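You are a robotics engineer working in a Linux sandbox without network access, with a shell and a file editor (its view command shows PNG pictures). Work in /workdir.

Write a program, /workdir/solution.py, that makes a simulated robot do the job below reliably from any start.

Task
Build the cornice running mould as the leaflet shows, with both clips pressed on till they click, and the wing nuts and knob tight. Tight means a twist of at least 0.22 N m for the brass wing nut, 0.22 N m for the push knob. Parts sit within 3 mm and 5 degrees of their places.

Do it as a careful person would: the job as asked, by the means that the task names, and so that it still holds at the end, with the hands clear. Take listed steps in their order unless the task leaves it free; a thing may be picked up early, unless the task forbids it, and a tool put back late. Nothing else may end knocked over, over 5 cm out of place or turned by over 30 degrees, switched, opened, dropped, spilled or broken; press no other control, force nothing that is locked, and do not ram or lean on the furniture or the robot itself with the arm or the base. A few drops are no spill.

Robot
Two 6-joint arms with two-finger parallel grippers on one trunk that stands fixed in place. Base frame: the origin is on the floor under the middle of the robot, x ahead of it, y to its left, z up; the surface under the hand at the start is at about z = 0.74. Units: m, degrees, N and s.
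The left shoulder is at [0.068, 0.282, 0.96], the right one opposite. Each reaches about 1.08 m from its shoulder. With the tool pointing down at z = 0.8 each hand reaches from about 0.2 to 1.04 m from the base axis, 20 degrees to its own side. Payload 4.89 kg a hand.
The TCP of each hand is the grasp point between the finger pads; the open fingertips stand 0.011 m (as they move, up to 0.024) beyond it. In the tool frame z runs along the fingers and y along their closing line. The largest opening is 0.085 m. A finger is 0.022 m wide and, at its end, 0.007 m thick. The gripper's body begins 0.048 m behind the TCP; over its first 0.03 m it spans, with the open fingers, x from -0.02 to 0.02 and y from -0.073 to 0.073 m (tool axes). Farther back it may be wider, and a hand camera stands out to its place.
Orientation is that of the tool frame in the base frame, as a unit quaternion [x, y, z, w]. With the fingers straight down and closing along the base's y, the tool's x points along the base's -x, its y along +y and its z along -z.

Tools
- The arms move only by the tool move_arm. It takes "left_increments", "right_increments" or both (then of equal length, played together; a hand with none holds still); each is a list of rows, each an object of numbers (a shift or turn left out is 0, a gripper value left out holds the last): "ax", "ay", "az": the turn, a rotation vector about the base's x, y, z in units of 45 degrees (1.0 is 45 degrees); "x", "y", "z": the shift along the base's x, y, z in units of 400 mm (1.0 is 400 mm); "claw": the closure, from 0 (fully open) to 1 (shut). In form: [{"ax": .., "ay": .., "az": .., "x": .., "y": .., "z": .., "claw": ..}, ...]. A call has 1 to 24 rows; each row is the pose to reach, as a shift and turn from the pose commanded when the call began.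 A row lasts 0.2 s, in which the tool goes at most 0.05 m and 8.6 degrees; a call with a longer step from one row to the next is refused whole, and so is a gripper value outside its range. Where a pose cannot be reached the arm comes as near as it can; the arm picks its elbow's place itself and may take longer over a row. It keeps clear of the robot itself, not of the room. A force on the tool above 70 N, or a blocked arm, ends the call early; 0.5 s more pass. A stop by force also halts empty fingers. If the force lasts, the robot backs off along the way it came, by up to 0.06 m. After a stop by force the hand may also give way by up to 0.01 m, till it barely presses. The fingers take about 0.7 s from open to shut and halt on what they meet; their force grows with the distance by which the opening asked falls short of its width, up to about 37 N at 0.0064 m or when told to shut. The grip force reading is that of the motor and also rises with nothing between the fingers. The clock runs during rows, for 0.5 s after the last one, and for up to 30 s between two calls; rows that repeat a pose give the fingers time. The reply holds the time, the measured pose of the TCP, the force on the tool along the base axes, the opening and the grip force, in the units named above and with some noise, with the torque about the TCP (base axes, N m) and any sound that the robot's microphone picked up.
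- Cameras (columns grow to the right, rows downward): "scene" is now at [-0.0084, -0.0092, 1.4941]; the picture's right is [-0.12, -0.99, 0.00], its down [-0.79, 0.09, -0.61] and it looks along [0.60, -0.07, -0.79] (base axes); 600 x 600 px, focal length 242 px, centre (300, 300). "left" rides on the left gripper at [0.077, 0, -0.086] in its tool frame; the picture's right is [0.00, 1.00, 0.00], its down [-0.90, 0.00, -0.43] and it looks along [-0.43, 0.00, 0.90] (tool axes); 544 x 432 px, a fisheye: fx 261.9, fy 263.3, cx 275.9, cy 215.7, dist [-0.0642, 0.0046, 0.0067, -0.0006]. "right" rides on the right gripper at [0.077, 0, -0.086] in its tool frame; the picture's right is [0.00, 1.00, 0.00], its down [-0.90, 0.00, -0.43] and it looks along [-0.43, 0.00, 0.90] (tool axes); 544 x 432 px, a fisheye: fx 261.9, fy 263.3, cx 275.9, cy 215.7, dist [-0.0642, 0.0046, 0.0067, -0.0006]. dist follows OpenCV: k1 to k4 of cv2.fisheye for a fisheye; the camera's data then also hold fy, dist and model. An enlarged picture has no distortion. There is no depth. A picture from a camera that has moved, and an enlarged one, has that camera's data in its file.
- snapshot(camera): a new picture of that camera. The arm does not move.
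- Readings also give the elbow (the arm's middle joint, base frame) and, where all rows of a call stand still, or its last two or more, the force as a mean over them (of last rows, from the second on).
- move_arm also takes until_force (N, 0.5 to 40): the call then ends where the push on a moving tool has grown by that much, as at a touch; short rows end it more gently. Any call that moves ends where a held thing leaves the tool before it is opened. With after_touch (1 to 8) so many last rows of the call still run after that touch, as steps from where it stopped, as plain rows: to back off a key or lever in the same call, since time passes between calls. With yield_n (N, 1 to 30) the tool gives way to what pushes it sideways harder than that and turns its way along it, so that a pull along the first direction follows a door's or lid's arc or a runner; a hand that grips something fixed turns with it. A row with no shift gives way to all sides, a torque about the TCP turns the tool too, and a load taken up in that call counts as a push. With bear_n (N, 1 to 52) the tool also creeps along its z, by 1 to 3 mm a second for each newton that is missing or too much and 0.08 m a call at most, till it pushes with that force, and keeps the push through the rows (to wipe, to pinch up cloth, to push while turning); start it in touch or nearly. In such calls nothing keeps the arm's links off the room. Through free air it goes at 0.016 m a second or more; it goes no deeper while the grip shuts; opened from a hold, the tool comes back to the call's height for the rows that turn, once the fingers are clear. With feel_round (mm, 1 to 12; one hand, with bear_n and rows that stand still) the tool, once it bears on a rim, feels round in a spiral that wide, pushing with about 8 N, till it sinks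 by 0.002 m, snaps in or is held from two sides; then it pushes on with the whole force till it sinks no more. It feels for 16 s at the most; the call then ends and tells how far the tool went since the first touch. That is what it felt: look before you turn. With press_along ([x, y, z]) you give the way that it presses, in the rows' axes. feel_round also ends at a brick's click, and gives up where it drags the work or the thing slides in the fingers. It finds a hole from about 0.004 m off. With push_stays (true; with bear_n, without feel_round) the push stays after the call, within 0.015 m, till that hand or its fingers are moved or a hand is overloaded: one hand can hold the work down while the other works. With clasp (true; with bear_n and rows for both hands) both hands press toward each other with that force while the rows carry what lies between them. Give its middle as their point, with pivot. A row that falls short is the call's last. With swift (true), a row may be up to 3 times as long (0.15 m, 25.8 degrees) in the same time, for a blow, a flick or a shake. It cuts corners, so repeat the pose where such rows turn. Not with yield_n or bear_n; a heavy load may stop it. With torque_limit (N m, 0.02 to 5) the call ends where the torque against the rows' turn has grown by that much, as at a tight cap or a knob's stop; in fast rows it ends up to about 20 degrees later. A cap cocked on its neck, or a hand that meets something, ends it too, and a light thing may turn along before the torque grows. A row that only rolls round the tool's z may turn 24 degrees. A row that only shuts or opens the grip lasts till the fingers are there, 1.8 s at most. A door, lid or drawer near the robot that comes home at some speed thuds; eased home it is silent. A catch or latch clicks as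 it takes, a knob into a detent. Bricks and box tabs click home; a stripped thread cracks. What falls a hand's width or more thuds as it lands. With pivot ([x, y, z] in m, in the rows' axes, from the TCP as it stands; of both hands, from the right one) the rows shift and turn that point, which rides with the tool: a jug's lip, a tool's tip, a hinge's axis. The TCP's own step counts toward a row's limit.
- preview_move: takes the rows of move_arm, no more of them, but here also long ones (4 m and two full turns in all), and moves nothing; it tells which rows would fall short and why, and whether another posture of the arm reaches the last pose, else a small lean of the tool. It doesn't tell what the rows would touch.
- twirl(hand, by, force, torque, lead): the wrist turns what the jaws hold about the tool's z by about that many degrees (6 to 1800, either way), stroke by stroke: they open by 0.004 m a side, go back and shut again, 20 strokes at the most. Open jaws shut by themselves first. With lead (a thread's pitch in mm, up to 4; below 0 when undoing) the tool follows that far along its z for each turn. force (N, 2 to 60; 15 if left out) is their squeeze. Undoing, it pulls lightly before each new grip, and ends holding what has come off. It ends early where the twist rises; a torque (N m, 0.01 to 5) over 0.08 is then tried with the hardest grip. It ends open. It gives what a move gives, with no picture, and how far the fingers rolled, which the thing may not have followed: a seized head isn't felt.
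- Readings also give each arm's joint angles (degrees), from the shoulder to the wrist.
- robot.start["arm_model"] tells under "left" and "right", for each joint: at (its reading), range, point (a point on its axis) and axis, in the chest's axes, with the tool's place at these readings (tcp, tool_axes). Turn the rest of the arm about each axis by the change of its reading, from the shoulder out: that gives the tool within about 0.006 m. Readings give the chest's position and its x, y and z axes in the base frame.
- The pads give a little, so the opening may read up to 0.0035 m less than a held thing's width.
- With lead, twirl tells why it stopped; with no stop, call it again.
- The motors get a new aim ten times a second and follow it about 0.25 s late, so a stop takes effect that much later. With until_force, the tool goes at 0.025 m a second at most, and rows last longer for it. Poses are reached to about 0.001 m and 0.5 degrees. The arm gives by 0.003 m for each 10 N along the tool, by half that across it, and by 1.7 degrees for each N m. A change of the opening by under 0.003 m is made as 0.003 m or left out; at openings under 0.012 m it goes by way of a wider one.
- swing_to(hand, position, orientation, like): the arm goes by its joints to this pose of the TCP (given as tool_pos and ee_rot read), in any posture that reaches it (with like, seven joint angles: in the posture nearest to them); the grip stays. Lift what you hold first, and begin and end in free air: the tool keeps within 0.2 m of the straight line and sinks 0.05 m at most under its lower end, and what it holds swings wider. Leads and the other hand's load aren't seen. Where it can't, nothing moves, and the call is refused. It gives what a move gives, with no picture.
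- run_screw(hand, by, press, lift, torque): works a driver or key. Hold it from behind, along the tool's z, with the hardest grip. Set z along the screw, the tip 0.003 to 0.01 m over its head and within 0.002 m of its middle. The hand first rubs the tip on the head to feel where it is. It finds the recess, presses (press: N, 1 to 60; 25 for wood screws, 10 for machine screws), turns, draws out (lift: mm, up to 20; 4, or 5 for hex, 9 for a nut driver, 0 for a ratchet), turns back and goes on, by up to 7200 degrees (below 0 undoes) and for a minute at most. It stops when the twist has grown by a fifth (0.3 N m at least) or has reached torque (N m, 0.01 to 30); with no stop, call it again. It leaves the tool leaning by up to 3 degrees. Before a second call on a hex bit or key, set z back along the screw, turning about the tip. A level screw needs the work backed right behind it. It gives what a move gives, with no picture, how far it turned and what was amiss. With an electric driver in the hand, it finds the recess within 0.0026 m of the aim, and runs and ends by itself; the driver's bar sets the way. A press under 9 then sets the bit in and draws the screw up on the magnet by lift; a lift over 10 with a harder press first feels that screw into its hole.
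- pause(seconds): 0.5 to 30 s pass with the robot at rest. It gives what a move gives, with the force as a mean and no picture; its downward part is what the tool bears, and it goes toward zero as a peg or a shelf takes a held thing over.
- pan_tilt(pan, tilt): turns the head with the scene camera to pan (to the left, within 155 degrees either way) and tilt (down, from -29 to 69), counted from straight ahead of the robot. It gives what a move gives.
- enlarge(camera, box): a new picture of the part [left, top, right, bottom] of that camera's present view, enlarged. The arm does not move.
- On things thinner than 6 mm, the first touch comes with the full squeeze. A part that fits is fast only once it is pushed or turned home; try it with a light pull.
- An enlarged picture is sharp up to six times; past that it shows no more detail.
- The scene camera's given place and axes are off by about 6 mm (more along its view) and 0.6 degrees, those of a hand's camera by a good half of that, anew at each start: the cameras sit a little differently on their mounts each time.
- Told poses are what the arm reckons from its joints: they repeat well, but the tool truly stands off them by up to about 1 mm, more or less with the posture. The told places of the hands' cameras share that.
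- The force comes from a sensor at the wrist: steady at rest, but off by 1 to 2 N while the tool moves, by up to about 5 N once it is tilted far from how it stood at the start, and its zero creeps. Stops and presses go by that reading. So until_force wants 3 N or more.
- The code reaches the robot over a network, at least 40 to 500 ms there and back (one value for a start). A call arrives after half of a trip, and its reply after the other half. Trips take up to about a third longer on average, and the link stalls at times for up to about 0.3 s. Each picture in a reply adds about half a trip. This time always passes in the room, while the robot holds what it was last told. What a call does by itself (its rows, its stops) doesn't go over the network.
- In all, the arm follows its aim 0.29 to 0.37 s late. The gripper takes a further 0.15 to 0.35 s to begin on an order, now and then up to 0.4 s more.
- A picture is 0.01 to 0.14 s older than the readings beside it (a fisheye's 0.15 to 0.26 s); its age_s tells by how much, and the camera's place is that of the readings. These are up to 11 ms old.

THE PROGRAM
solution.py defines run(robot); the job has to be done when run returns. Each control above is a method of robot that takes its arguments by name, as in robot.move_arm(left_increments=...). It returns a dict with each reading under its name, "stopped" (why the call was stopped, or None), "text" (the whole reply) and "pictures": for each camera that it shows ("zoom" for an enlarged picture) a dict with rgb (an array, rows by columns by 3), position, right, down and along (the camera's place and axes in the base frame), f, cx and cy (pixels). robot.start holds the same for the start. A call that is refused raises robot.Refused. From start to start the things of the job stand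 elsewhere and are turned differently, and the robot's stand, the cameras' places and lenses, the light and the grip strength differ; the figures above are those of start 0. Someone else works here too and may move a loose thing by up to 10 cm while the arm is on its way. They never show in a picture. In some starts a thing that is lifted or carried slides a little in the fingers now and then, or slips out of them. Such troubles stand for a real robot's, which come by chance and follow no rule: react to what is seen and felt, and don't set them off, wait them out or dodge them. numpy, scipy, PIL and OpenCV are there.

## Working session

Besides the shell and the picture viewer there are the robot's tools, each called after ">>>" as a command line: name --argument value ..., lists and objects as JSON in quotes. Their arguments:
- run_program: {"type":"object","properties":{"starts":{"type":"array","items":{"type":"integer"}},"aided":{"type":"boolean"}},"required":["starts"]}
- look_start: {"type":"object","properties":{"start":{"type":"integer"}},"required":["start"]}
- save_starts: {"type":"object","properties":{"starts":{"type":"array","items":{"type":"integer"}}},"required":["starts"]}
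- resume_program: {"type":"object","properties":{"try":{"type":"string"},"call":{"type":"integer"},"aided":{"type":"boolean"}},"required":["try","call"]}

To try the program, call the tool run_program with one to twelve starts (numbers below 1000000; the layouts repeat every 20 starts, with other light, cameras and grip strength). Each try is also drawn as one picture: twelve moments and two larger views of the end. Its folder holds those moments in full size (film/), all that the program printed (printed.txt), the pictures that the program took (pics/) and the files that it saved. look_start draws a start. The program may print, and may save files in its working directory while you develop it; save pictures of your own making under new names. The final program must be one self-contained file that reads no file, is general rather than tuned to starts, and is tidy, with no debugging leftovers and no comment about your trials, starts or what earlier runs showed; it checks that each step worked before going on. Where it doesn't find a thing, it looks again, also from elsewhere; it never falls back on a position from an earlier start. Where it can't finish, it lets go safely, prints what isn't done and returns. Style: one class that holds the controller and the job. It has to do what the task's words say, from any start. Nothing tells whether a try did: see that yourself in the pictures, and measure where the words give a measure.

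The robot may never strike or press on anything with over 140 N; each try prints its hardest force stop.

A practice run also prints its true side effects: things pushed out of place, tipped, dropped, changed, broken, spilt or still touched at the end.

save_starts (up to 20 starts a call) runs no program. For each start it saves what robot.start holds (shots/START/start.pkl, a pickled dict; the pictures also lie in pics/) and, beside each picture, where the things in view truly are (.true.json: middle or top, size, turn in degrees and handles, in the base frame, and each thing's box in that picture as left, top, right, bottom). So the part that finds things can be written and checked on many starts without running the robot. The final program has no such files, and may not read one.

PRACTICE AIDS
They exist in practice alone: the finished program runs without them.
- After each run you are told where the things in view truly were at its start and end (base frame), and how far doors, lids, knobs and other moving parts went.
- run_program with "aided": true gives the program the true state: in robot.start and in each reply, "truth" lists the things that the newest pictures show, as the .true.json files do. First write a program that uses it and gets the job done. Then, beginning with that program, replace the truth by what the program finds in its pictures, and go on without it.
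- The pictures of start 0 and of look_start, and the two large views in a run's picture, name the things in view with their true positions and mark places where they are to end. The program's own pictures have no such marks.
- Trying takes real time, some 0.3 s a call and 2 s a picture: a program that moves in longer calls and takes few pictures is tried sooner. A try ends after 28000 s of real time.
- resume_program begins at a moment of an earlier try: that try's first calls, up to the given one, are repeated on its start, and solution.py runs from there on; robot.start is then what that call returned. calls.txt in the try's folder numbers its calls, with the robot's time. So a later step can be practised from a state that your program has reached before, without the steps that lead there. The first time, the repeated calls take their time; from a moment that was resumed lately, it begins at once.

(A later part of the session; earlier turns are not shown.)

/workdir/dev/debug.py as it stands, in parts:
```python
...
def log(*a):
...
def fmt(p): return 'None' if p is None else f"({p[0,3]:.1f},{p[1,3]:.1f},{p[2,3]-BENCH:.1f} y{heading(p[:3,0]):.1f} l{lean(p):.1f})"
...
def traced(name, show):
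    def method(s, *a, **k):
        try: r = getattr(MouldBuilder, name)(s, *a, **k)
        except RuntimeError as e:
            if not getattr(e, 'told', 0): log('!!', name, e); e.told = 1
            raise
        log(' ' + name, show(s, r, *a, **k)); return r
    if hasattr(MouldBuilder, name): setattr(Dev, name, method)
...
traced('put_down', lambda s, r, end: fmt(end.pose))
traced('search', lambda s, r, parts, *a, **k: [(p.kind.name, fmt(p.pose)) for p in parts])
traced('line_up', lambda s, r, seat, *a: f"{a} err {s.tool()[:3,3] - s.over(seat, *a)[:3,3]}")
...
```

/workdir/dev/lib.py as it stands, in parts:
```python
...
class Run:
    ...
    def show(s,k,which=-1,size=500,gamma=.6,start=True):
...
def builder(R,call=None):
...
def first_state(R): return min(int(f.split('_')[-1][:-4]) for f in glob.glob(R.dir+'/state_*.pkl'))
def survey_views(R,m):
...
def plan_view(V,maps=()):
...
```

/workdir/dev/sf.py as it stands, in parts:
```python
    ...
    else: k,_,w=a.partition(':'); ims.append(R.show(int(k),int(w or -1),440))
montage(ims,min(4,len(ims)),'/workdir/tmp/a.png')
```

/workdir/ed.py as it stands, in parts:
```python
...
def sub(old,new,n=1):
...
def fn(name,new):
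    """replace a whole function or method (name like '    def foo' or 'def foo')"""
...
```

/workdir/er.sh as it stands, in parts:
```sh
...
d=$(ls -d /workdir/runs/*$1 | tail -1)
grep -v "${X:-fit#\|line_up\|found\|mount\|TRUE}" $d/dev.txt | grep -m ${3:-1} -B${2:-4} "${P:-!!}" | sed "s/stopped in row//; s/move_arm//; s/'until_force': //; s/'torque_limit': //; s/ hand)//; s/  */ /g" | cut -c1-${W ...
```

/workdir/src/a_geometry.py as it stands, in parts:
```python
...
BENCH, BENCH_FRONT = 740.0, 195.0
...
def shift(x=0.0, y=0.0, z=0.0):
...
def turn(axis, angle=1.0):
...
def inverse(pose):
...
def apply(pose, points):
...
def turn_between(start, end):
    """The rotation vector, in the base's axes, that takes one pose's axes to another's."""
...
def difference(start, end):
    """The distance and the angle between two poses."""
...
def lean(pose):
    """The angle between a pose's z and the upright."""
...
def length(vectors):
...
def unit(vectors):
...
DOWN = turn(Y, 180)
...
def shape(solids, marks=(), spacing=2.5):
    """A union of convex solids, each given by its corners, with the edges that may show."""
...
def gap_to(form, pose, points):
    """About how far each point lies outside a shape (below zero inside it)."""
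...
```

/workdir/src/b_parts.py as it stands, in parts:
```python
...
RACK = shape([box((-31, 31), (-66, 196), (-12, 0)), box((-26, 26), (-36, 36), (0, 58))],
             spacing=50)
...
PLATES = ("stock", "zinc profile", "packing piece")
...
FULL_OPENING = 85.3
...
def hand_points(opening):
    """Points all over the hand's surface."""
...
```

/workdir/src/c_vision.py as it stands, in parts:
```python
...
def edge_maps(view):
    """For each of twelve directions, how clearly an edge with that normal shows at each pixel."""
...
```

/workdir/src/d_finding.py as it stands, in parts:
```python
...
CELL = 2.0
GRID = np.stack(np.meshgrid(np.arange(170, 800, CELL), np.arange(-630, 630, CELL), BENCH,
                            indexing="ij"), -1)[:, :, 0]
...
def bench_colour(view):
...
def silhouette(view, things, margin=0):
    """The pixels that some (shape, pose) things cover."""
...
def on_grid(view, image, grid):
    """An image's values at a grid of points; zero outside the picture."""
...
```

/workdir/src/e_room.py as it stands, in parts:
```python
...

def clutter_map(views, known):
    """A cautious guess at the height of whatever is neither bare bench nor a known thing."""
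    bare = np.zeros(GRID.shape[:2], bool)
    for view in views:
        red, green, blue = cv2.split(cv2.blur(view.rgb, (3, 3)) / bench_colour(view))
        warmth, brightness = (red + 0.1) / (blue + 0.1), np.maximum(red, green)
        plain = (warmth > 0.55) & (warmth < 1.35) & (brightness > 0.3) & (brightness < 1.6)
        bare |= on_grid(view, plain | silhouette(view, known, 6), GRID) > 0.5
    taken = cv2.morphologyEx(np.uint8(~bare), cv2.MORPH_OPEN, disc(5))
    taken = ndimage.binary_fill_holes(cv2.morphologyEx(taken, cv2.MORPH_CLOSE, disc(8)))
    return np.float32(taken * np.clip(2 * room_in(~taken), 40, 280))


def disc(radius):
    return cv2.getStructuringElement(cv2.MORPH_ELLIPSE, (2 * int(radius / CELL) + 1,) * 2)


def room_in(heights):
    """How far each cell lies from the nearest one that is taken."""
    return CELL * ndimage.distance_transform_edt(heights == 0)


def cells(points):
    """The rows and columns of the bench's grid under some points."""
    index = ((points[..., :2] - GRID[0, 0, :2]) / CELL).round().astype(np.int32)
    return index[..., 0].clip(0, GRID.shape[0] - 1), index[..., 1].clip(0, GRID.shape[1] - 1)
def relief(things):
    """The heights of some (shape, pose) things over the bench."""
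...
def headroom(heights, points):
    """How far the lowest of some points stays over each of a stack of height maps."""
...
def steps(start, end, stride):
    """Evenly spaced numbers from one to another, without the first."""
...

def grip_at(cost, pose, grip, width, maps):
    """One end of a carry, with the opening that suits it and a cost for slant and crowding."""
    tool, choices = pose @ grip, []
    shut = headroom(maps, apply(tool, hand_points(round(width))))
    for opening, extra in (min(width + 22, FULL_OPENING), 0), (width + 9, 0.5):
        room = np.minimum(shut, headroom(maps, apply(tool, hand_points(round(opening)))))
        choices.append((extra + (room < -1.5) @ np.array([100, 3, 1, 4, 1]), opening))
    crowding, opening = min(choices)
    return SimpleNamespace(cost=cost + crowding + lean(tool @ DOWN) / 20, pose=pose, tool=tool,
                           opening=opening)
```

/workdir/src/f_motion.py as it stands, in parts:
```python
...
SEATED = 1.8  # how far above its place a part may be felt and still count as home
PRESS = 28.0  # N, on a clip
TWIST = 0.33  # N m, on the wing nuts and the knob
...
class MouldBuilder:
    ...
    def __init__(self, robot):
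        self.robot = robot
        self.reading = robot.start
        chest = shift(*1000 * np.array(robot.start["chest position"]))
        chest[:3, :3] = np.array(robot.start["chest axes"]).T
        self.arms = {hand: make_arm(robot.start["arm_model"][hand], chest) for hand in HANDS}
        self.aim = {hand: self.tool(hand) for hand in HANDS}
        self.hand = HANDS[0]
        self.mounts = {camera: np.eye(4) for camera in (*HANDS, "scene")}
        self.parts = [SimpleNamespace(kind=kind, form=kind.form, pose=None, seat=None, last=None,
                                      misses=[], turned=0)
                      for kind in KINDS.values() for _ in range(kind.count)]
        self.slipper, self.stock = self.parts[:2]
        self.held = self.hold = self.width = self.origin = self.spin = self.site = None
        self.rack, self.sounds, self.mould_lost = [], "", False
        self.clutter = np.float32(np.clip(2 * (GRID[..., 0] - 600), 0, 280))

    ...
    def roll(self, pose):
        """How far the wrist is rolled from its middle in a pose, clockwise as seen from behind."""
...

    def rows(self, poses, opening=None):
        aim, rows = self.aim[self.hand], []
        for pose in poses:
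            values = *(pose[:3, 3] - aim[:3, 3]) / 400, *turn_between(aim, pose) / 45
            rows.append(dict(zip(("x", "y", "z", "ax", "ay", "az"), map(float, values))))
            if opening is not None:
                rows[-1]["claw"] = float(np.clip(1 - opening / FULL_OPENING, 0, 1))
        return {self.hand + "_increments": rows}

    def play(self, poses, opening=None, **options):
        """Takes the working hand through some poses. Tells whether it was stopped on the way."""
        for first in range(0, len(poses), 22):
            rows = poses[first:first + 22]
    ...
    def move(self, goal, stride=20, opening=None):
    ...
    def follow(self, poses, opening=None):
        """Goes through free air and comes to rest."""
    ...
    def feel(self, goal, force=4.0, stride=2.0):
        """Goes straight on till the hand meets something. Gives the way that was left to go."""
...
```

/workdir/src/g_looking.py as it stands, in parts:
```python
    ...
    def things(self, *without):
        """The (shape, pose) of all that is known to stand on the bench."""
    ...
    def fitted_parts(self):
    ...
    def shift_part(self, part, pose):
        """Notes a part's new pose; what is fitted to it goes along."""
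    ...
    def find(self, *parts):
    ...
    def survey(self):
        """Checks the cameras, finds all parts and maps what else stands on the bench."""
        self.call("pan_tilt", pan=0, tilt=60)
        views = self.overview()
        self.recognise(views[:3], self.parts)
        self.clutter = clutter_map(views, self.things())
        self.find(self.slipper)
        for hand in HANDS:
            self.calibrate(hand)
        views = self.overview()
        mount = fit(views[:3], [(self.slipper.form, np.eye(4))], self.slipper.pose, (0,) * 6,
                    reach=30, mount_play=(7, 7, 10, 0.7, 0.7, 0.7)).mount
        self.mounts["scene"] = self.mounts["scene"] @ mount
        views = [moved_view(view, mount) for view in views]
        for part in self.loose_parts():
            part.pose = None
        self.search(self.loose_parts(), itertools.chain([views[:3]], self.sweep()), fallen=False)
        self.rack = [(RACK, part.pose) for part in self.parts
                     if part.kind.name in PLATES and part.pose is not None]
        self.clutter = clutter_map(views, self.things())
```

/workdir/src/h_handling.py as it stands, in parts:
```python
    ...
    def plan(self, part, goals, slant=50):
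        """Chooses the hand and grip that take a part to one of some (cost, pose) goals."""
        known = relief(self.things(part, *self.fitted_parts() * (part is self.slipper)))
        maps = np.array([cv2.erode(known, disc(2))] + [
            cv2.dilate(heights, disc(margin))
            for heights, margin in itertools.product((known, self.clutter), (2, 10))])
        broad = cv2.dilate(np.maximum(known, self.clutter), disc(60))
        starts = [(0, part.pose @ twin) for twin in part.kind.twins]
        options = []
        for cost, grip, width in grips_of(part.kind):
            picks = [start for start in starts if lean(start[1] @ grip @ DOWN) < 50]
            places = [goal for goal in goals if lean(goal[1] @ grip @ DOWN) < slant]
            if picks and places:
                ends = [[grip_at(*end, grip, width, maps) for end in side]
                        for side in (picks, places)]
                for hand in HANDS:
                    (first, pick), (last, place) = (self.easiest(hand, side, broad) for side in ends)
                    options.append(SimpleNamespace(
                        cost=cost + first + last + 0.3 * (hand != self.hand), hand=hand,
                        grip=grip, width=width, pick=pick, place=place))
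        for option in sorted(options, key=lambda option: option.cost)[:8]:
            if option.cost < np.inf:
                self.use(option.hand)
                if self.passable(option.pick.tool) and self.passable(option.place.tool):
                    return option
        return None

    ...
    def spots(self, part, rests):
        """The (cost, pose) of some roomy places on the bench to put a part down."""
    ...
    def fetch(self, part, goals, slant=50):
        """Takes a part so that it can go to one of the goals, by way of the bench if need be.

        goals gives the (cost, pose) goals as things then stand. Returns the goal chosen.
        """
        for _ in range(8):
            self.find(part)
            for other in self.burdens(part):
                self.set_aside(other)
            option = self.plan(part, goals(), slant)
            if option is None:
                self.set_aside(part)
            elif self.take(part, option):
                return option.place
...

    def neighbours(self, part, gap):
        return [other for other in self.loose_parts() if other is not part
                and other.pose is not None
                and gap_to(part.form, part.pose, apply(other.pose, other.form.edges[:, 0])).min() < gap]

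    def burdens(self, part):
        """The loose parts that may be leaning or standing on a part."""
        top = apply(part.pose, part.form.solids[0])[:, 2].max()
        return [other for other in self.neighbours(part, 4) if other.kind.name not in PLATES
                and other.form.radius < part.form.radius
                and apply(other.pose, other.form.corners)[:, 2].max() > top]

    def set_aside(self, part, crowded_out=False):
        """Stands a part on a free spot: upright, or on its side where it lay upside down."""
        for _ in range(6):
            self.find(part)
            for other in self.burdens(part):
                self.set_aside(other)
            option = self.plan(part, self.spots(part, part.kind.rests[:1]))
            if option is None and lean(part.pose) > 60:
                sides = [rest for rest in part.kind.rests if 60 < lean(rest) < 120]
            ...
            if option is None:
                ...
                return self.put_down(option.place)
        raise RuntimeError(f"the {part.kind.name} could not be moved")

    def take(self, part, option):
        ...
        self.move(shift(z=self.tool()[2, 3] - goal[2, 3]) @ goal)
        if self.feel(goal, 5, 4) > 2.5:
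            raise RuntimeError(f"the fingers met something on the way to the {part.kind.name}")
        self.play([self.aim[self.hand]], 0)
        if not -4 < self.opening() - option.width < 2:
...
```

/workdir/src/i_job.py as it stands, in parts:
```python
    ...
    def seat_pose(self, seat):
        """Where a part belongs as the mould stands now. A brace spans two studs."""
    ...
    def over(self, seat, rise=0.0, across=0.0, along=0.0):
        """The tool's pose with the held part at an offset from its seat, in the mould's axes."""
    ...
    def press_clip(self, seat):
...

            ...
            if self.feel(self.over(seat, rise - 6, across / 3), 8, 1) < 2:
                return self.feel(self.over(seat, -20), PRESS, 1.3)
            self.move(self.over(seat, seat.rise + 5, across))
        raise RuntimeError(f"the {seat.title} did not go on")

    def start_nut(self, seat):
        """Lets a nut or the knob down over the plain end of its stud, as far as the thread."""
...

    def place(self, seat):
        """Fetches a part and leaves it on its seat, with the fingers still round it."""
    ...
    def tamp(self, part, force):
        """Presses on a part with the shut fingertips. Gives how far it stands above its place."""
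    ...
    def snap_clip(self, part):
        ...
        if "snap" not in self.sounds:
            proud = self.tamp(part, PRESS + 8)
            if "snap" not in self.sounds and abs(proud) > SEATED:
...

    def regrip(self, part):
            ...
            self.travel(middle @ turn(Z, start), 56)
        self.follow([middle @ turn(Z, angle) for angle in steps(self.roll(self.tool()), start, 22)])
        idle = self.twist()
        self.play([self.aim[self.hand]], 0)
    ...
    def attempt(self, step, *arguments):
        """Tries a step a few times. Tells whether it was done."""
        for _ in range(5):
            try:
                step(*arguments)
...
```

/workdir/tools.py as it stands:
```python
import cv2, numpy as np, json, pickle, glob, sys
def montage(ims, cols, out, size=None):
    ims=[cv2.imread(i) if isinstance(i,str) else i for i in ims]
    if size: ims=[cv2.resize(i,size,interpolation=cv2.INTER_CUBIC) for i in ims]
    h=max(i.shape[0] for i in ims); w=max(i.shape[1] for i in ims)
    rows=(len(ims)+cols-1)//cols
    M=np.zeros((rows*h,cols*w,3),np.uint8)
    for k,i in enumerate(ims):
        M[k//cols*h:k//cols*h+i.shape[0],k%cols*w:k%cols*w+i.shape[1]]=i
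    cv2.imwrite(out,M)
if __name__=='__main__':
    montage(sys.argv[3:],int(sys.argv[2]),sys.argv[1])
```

```bash
cd /workdir && cat > dev/t10.py <<'E'
from lib import *
names=sys.argv[1:]
ims=[]
for n in names:
    R=Run(n); m=builder(R,first_state(R)); V=survey_views(R,m)
    c=clutter_map(V,m.things())
    im=plan_view(V,[(c,(0,0,255)),(relief(m.things()),(0,255,0))]).copy()
    cv2.putText(im,n,(4,18),0,.6,(0,255,255),1); ims.append(cv2.resize(im,None,fx=1.4,fy=1.4))
while len(ims)%2: ims.append(ims[0]*0)
cv2.imwrite('/workdir/tmp/a.png',np.vstack([np.hstack(ims[i:i+2]) for i in range(0,len(ims),2)]))
E
cd dev && python3 t10.py 018_start22 018_start31 018_start21 018_start26 018_start27 018_start29
```

```text
(no output)
```

View /workdir/tmp/a.png

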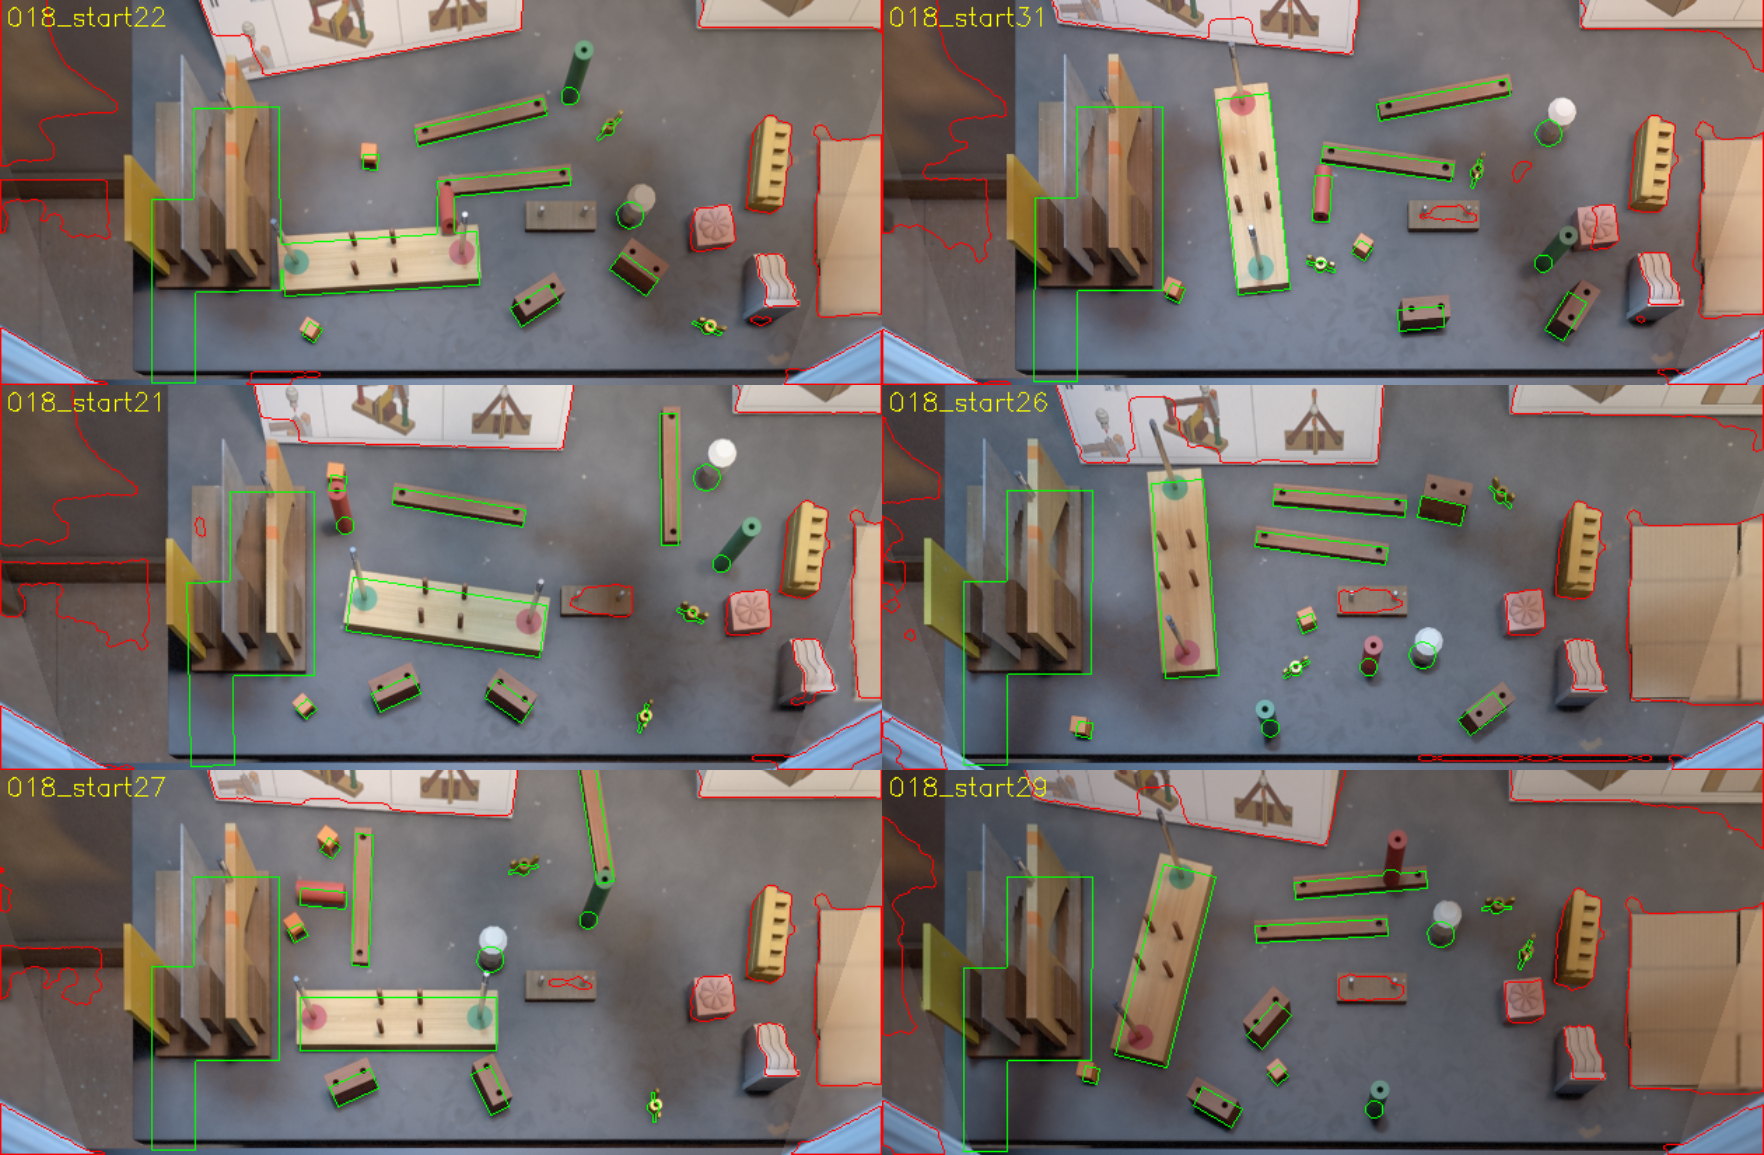

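```bash
cd /workdir && grep -h "28.0}" runs/018_*/dev.txt runs/017_start23/dev.txt | sed "s/move_arm//; s/'until_force': //; s/stopped in row//; s/  */ /g" | cut -c1-200; grep -h -A2 "28.0}" runs/018_*/dev.txt | grep '!!' | cut -c1-200
```

```text
[318 494s] {28.0} (349.0,-40.5,97.4 y-3.6 l0.2) F[0.2, 0.0, 0.6] M[0.16, 0.05, 0.02] o20.9 15 (left hand): touch {'heard': 'snap'}
[357 542s] {28.0} (447.2,-47.0,97.4 y-3.2 l0.2) F[0.6, -0.1, 0.9] M[0.1, 0.07, 0.03] o20.9 16 (left hand): touch {'heard': 'snap'}
[373 638s] {28.0} (349.8,-47.3,97.2 y0.3 l0.1) F[0.5, -2.1, 1.0] M[0.11, 0.1, 0.05] o20.8 14 (left hand): touch {'heard': 'snap'}
[404 682s] {28.0} (448.4,-45.6,97.3 y0.3 l0.3) F[-0.3, -0.5, 1.0] M[0.08, -0.11, 0.0] o20.8 16 (left hand): touch {'heard': 'snap'}
[318 551s] {28.0} (432.6,128.3,97.2 y-75.2 l0.1) F[-0.8, -1.3, 1.8] M[0.11, 0.05, -0.01] o20.8 14 (left hand): touch {'heard': 'snap'}
[304 468s] {28.0} (394.3,-91.5,88.9 y0.3 l0.5) F[-2.3, 2.2, 26.5] M[0.13, -0.02, -0.01] o20.8 {'heard': 'snap'}
[339 524s] {28.0} (495.1,-90.3,88.1 y0.1 l0.5) F[-2.8, -2.8, 26.7] M[-0.06, 0.02, 0.01] o20.8 {'heard': 'snap'}
[265 385s] {28.0} (430.6,124.7,96.9 y-89.4 l0.3) F[0.1, -1.3, 0.9] M[0.12, -0.01, 0.03] o20.8 14 (left hand): touch {'heard': 'snap'}
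[315 452s] {28.0} (431.8,27.7,97.2 y-89.5 l0.0) F[0.2, -0.2, 1.4] M[0.0, 0.02, 0.04] o20.8 15 (left hand): touch {'heard': 'snap'}
[292 457s] {28.0} (432.8,50.0,96.6 y-1.5 l1.6) F[-0.3, -1.1, 1.4] M[-0.01, 0.13, 0.08] o20.8 15 (left hand): touch {'heard': 'snap'}
[323 498s] {28.0} (532.3,47.6,97.1 y-1.6 l0.1) F[-0.3, 0.4, 2.4] M[0.04, 0.0, 0.01] o20.8 15 (left hand): touch {'heard': 'snap'}
[281 544s] {28.0} (349.6,-2.0,93.4 y1.0 l3.7) F[-1.3, 2.2, 24.6] M[0.09, 0.0, -0.06] o20.7 {'heard': 'snap'}
[347 650s] {28.0} (449.6,-1.3,94.6 y0.7 l0.4) F[-2.7, 1.2, 25.0] M[0.16, 0.03, -0.01] o20.7 {'heard': 'snap'}
[306 472s] !! follow the arm did not get through (393.3,-90.3,127.0 y0.3 l0.1) (394.3,-91.4,138.9 y0.3 l0.5)
[341 528s] !! follow the arm did not get through (493.7,-90.6,127.1 y0.1 l0.0) (495.1,-90.4,138.2 y0.1 l0.5)
```

```bash
cd /workdir && python3 - <<'E'
from ed import *
fn("def clutter_map", '''
def clutter_map(views, known):
    """A cautious guess at the height of whatever is neither bare bench nor a known thing.

    Such things show by their colour or, where that is much like the bench's, by their edges.
    """
    bare, edged = np.zeros((2, *GRID.shape[:2]), bool)
    for view in views:
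        red, green, blue = cv2.split(cv2.blur(view.rgb, (3, 3)) / bench_colour(view))
        warmth, brightness = (red + 0.1) / (blue + 0.1), np.maximum(red, green)
        plain = (warmth > 0.55) & (warmth < 1.5) & (brightness > 0.3) & (brightness < 1.6)
        unknown = silhouette(view, known, 5) == 0
        bare |= on_grid(view, plain | ~unknown, GRID) > 0.5
        edged |= on_grid(view, edge_maps(view).max(0) * unknown, GRID) > 50
    taken = cv2.morphologyEx(np.uint8(~bare), cv2.MORPH_OPEN, disc(5)) | edged
    taken[GRID[..., 0] < BENCH_FRONT + 25] = 0
    outlines = cv2.findContours(cv2.morphologyEx(taken, cv2.MORPH_CLOSE, disc(5)),
                                cv2.RETR_EXTERNAL, cv2.CHAIN_APPROX_SIMPLE)[0]
    taken[:] = 0
    for outline in outlines:
        size = 2 * CELL * cv2.minEnclosingCircle(outline)[1]
        if size > 30:
            cv2.fillPoly(taken, [cv2.convexHull(outline) if size < 170 else outline], 1)
    return np.float32(taken * np.clip(2 * room_in(1 - taken), 70, 280))
''')
sub('''        self.rack = [(RACK, part.pose) for part in self.parts
                     if part.kind.name in PLATES and part.pose is not None]
''','''        slots = [part.pose for part in self.parts
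                 if part.kind.name in PLATES and part.pose is not None]
        self.rack = [(RACK, shift(*slot[:3, 3] - slots[0][:3, 3]) @ slots[0]) for slot in slots]
''')
E
sed -i 's/    c=clutter_map/    m.rack=[(RACK,shift(*p[:3,3]-m.rack[0][1][:3,3])@m.rack[0][1]) for _,p in m.rack]\n    c=clutter_map/; s/fx=1.4,fy=1.4/fx=1.1,fy=1.1/' dev/t10.py; cd dev && python3 t10.py 018_start22 018_start31 018_start21 018_start26 018_start27 018_start29 018_start4 018_start20
```

```text
(no output)
```

View /workdir/tmp/a.png

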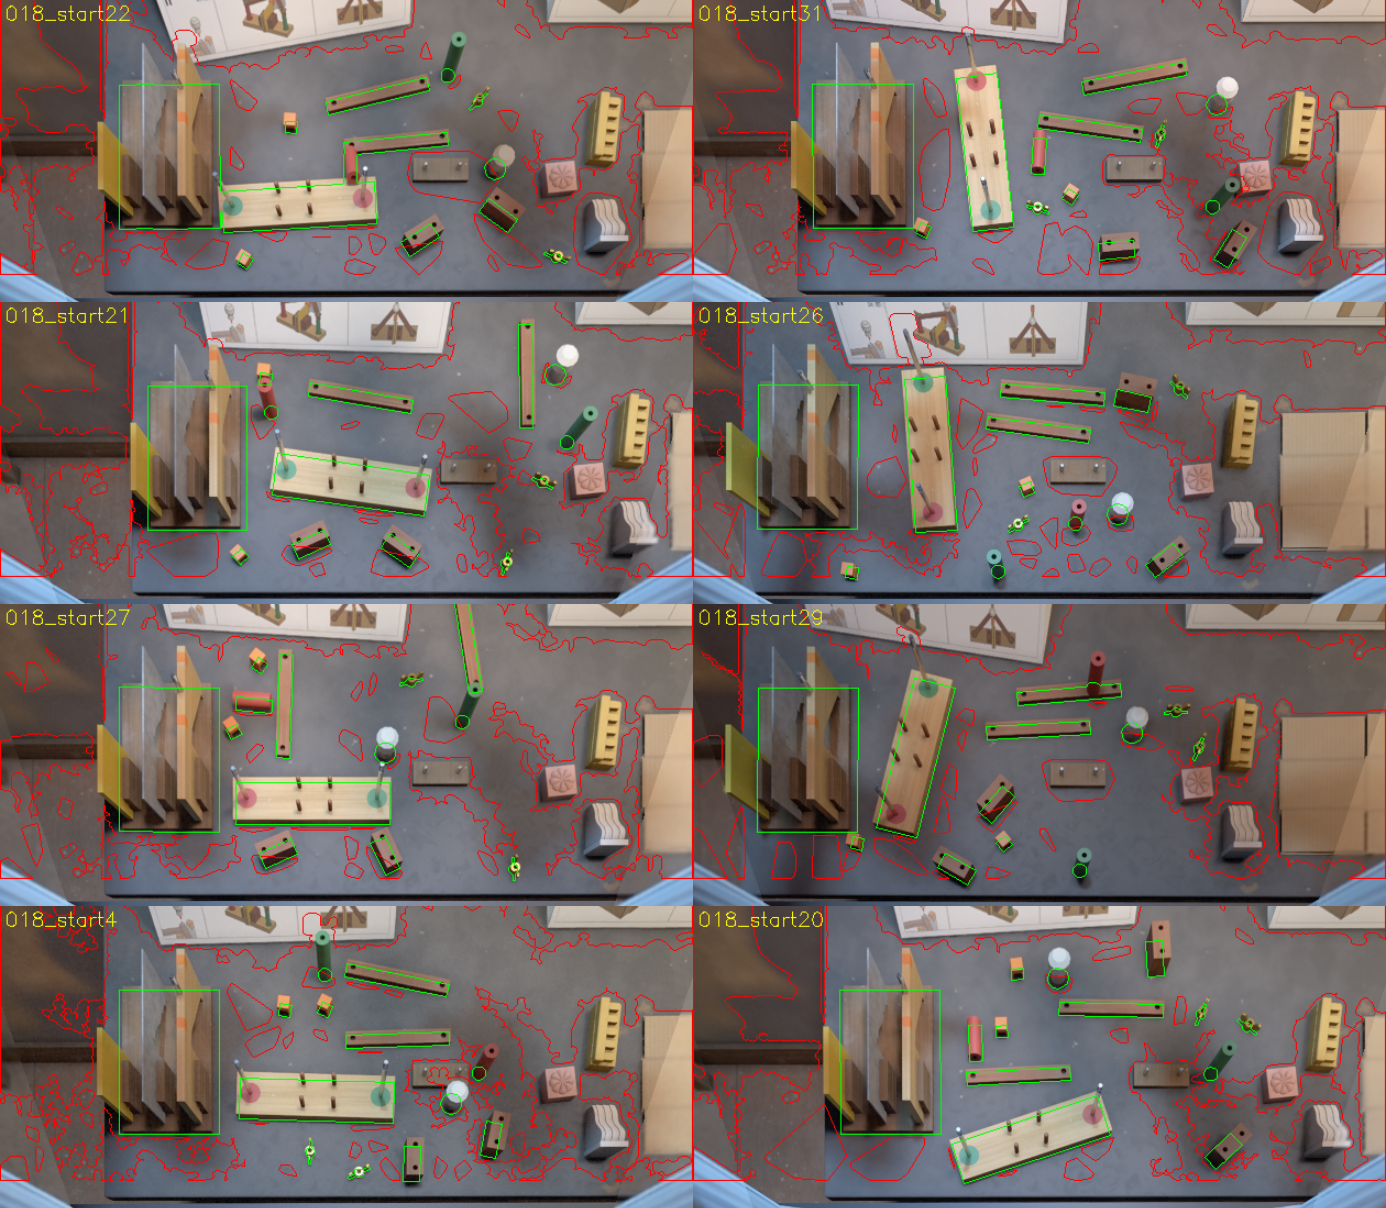

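```bash
cd /workdir/dev && cat > t11.py <<'E'
from lib import *
ims=[]
for n in sys.argv[1:]:
    R=Run(n); m=builder(R,first_state(R)); V=survey_views(R,m)
    m.rack=[(RACK,shift(*p[:3,3]-m.rack[0][1][:3,3])@m.rack[0][1]) for _,p in m.rack]
    e=np.max([on_grid(v,cv2.dilate(edge_maps(v).max(0)*(silhouette(v,m.things(),5)==0),np.ones((2,2))),GRID) for v in V[:3]],0)
    im=np.zeros(e.shape+(3,),'u1'); im[e>60]=(120,0,0); im[e>90]=(0,160,0); im[e>130]=(0,0,255); im[e>170]=255
    im=im[::-1,::-1][40:].copy(); cv2.putText(im,n,(4,18),0,.6,(0,255,255),1); ims.append(im)
cv2.imwrite('/workdir/tmp/a.png',np.vstack([np.hstack(ims[i:i+2]) for i in range(0,len(ims),2)]))
E
python3 t11.py 018_start22 018_start31 018_start21 018_start26 018_start27 018_start29 018_start4 018_start20
```

```text
(no output)
```

View /workdir/tmp/a.png

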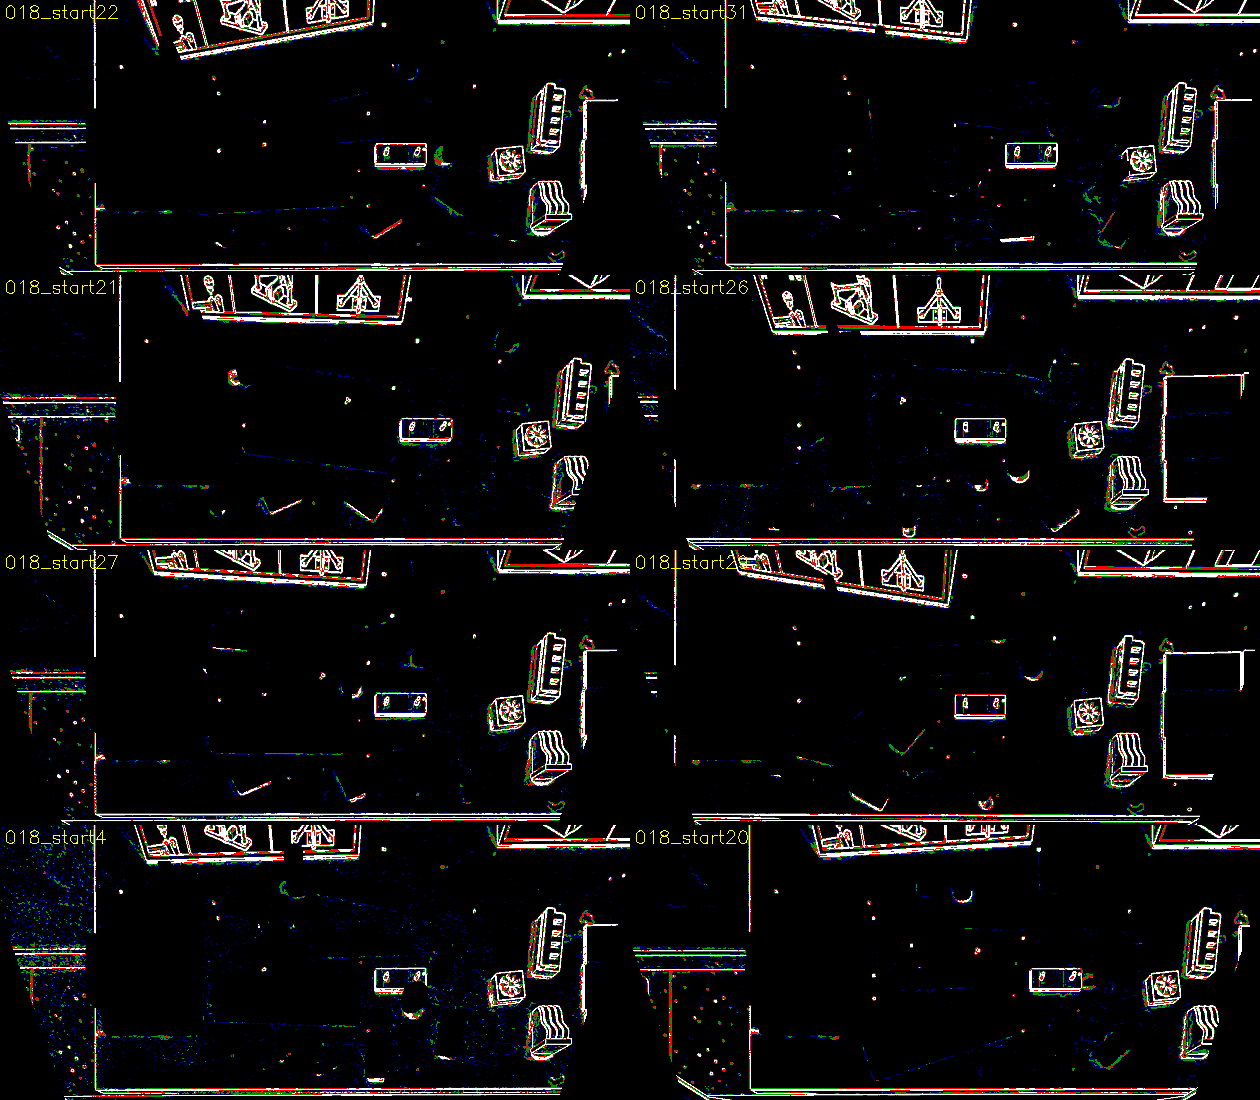

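```bash
cd /workdir && python3 - <<'E'
from ed import *
fn("def clutter_map", '''
def clutter_map(views, known):
    """A cautious guess at the height of whatever is neither bare bench nor a known thing.

    Such things show by their colour or, in the enlarged views, by edges that are no shadows.
    """
    bare, edged = np.zeros((2, *GRID.shape[:2]), bool)
    for view in views:
        red, green, blue = cv2.split(cv2.blur(view.rgb, (3, 3)) / bench_colour(view))
        warmth, brightness = (red + 0.1) / (blue + 0.1), np.maximum(red, green)
        plain = (warmth > 0.55) & (warmth < 1.5) & (brightness > 0.3) & (brightness < 1.6)
        unknown = silhouette(view, known, 5) == 0
        bare |= on_grid(view, plain | ~unknown, GRID) > 0.5
        if view is not views[-1]:
            edged |= on_grid(view, cv2.dilate(edge_maps(view).max(0) * unknown, disc(2)), GRID) > 155
    taken = cv2.morphologyEx(np.uint8(~bare), cv2.MORPH_OPEN, disc(5)) | edged
    taken = cv2.morphologyEx(taken * (GRID[..., 0] > BENCH_FRONT + 25), cv2.MORPH_CLOSE, disc(3))
    apart, solid = room_in(relief(known)), np.zeros_like(taken)
    for outline in cv2.findContours(taken, cv2.RETR_EXTERNAL, cv2.CHAIN_APPROX_NONE)[0]:
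        size = 2 * CELL * cv2.minEnclosingCircle(outline)[1]
        if size > 32 and apart[outline[:, 0, 1], outline[:, 0, 0]].max() > 22:
            cv2.fillPoly(solid, [cv2.convexHull(outline) if size < 170 else outline], 1)
    return np.float32(solid * np.clip(2 * room_in(1 - solid), 70, 280))
''')
fn("def grip_at", '''
def grip_at(cost, pose, grip, width, maps):
    """One end of a carry, with the opening that suits it and a cost for slant and crowding.

    The height maps are three of the known things and two of the rest, with growing margins.
    """
    tool, choices = pose @ grip, []
    shut = headroom(maps, apply(tool, hand_points(round(width))))
    for opening, extra in (min(width + 22, FULL_OPENING), 0), (width + 9, 0.5):
        room = np.minimum(shut, headroom(maps, apply(tool, hand_points(round(opening)))))
        overlap = np.maximum(-room[3:], 0) @ (1 / 20, 1 / 50)
        choices.append((extra + overlap + (room < -1.5) @ np.array([100, 3, 1, 2.5, 0.5]), opening))
    crowding, opening = min(choices)
    return SimpleNamespace(cost=cost + crowding + lean(tool @ DOWN) / 20, pose=pose, tool=tool,
                           opening=opening)


def same_grip(first, second):
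    """Whether two poses of the tool put the fingers in much the same place."""
    alike = abs((first[:3, :3] * second[:3, :3]).sum(0)).min() > 0.95
    return alike and difference(first, second)[0] < 10
''')
# 1 regrip
sub('''        self.follow([middle @ turn(Z, angle) for angle in steps(self.roll(self.tool()), start, 22)])
''','''        roll = self.roll(self.aim[self.hand])
        self.follow([middle @ turn(Z, angle) for angle in (roll, *steps(roll, start, 22))])
''')
# 2 rows
fn("    def rows", '''
    def rows(self, poses, opening=None):
        aim, rows, spin = self.aim[self.hand], [], np.zeros(3)
        for pose in poses:
            short = turn_between(aim, pose)
            spin = min(short, short - 360 * unit(short), key=lambda way: length(way - spin))
            values = *(pose[:3, 3] - aim[:3, 3]) / 400, *spin / 45
            rows.append(dict(zip(("x", "y", "z", "ax", "ay", "az"), map(float, values))))
            if opening is not None:
                rows[-1]["claw"] = float(np.clip(1 - opening / FULL_OPENING, 0, 1))
        return {self.hand + "_increments": rows}
''')
# 4, 5 plan
sub('''        known = relief(self.things(part, *self.fitted_parts() * (part is self.slipper)))
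''','''        ignored = [other for other in self.fitted_parts()
                   if part is self.slipper or other.kind.name == "zinc profile"]
        known = relief(self.things(part, *ignored))
''')
sub('''            picks = [start for start in starts if lean(start[1] @ grip @ DOWN) < 50]
''','''            picks = [start for start in starts if lean(start[1] @ grip @ DOWN) < 50
                     and not any(same_grip(start[1] @ grip, snag) for snag in part.snags)]
''')
sub('''        if self.feel(goal, 5, 4) > 2.5:
''','''        if self.feel(goal, 5, 4) > 2.5:
            part.snags.append(pick)
''')
sub('''        raise RuntimeError(f"the {part.kind.name} could not be moved")''','''        part.snags = []
        raise RuntimeError(f"the {part.kind.name} could not be moved")''')
sub("misses=[], turned=0)","misses=[], snags=[], turned=0)")
E
cd dev && python3 t10.py 018_start22 018_start31 018_start21 018_start26 018_start4 018_start20; grep -B1 -A6 "28.0}" ../runs/018_start26/dev.txt | grep -v fit# | cut -c1-170 | head; grep -n "^30[3-6]\b" ../runs/018_start27/calls.txt | cut -c1-200
```

```text
[313 540s]   move_arm {'until_force': 3} (420.0,125.3,107.9 y-75.6 l14.9) F[0.4, -0.8, 0.9] M[0.1, 0.06, 0.02] o20.8 stopped in row 10 (left hand): touch 
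[318 551s]   move_arm {'until_force': 28.0} (432.6,128.3,97.2 y-75.2 l0.1) F[-0.8, -1.3, 1.8] M[0.11, 0.05, -0.01] o20.8 stopped in row 14 (left hand): touch {'heard': 's
[321 554s] STEP outer clip
[321 554s]  search []
[321 554s]  search []
303:303 462.9 s move_arm
304:304 467.7 s move_arm
305:305 470.1 s move_arm
306:306 471.7 s move_arm
```

View /workdir/tmp/a.png

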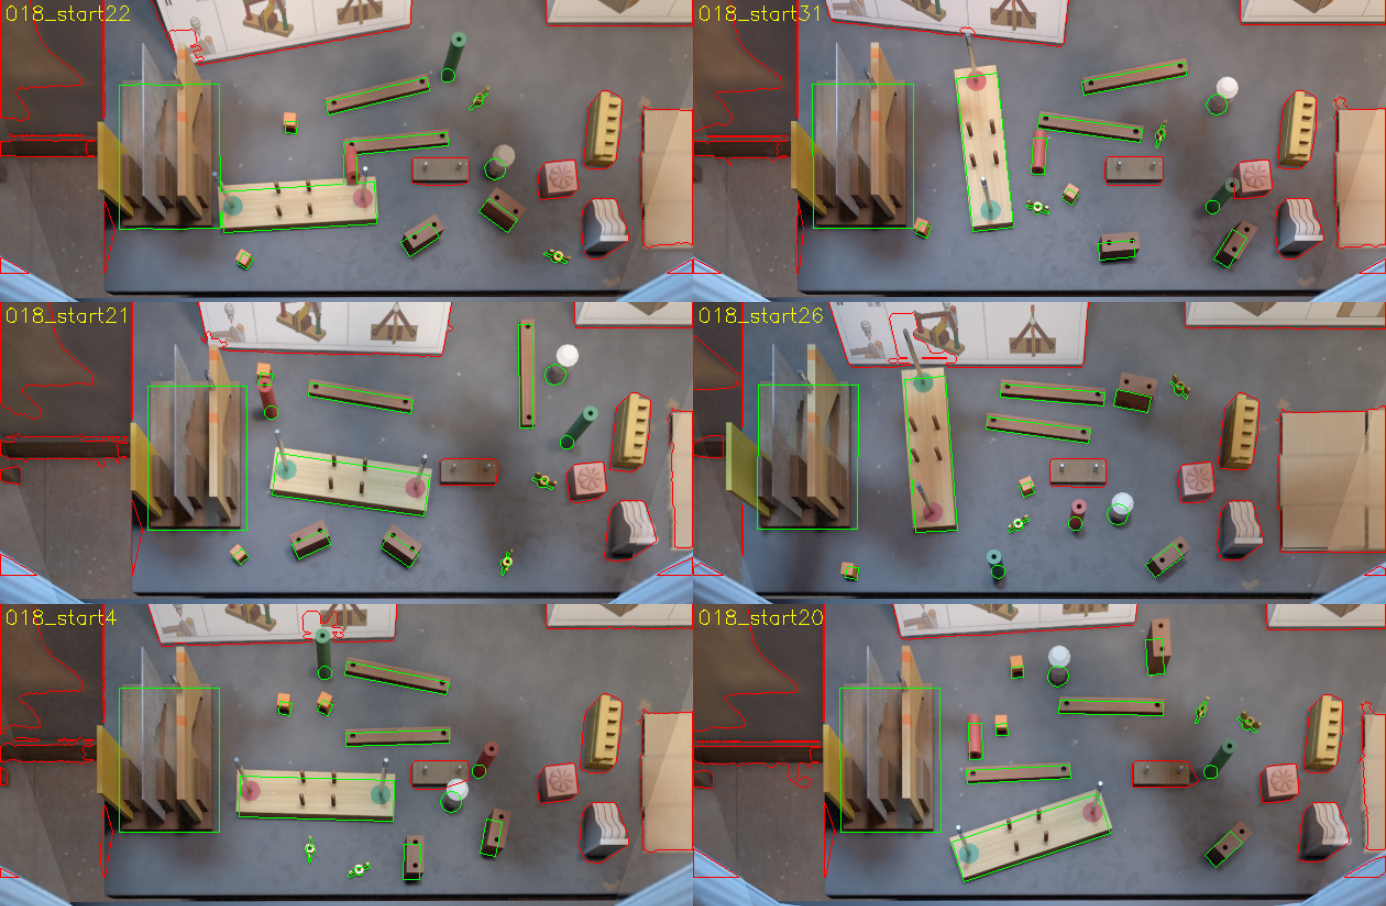

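```bash
cd /workdir && python3 - <<'E'
from ed import *
sub('''        self.rack = [(RACK, shift(*slot[:3, 3] - slots[0][:3, 3]) @ slots[0]) for slot in slots]
        self.clutter = clutter_map(views, self.things())''','''        self.rack = [(RACK, shift(*slot[:3, 3] - slots[0][:3, 3]) @ slots[0]) for slot in slots]
        past_the_parts = GRID[..., 1] > max(pose[1, 3] for _, pose in self.things())
        self.clutter = np.maximum(clutter_map(views, self.things()), past_the_parts)''')
sub('''        for _ in range(6):
            self.find(part)
            for other in self.burdens(part):
                self.set_aside(other)
            option = self.plan(part, self.spots(part, part.kind.rests[:1]))
''','''        for _ in range(6 * (part.kind.name not in PLATES)):
            self.find(part)
            for other in self.burdens(part):
                self.set_aside(other)
            option = self.plan(part, self.spots(part, part.kind.rests[:1]))
''')
sub('''                and other.pose is not None
                and gap_to(''','''                and other.pose is not None and other.kind.name not in PLATES
                and gap_to(''')
sub('''        return [other for other in self.neighbours(part, 4) if other.kind.name not in PLATES
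                and other.form.radius < part.form.radius
''','''        return [other for other in self.neighbours(part, 4) if other.form.radius < part.form.radius
''')
sub('''                return self.feel(self.over(seat, -20), PRESS, 1.3)
''','''                self.feel(self.over(seat, -12), PRESS, 1.3)
                return self.square_stock()
''')
sub('''    def start_nut(self, seat):''','''    def square_stock(self):
        """Eases off a clip that is on, and by it swings the stock square to the slipper."""
        square = self.seat_pose(self.stock.seat)
        self.move(shift(z=self.tool()[2, 3] - self.aim[self.hand][2, 3]) @ self.aim[self.hand])
        self.move(square @ inverse(self.stock.pose) @ self.aim[self.hand], 1)
        self.shift_part(self.stock, square)

    def start_nut(self, seat):''')
sub("PRESS = 28.0","PRESS = 22.0")
sub("self.tamp(part, PRESS + 8)","self.tamp(part, 1.5 * PRESS)")
sub('''        for _ in range(5):
            try:''','''        for _ in range(8):
            try:''')
sub("traced('search', lambda s, r, parts, *a, **k: [(p.kind.name, fmt(p.pose)) for p in parts])","traced('search', lambda s, r, parts, *a, **k: [(p.kind.name, fmt(p.pose)) for p in parts] or None)")
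sub("        log(' ' + name, show(s, r, *a, **k)); return r","        t = show(s, r, *a, **k)\n        if t is not None: log(' ' + name, t)\n        return r")
E
python3 build.py
```

```text
(no output)
```

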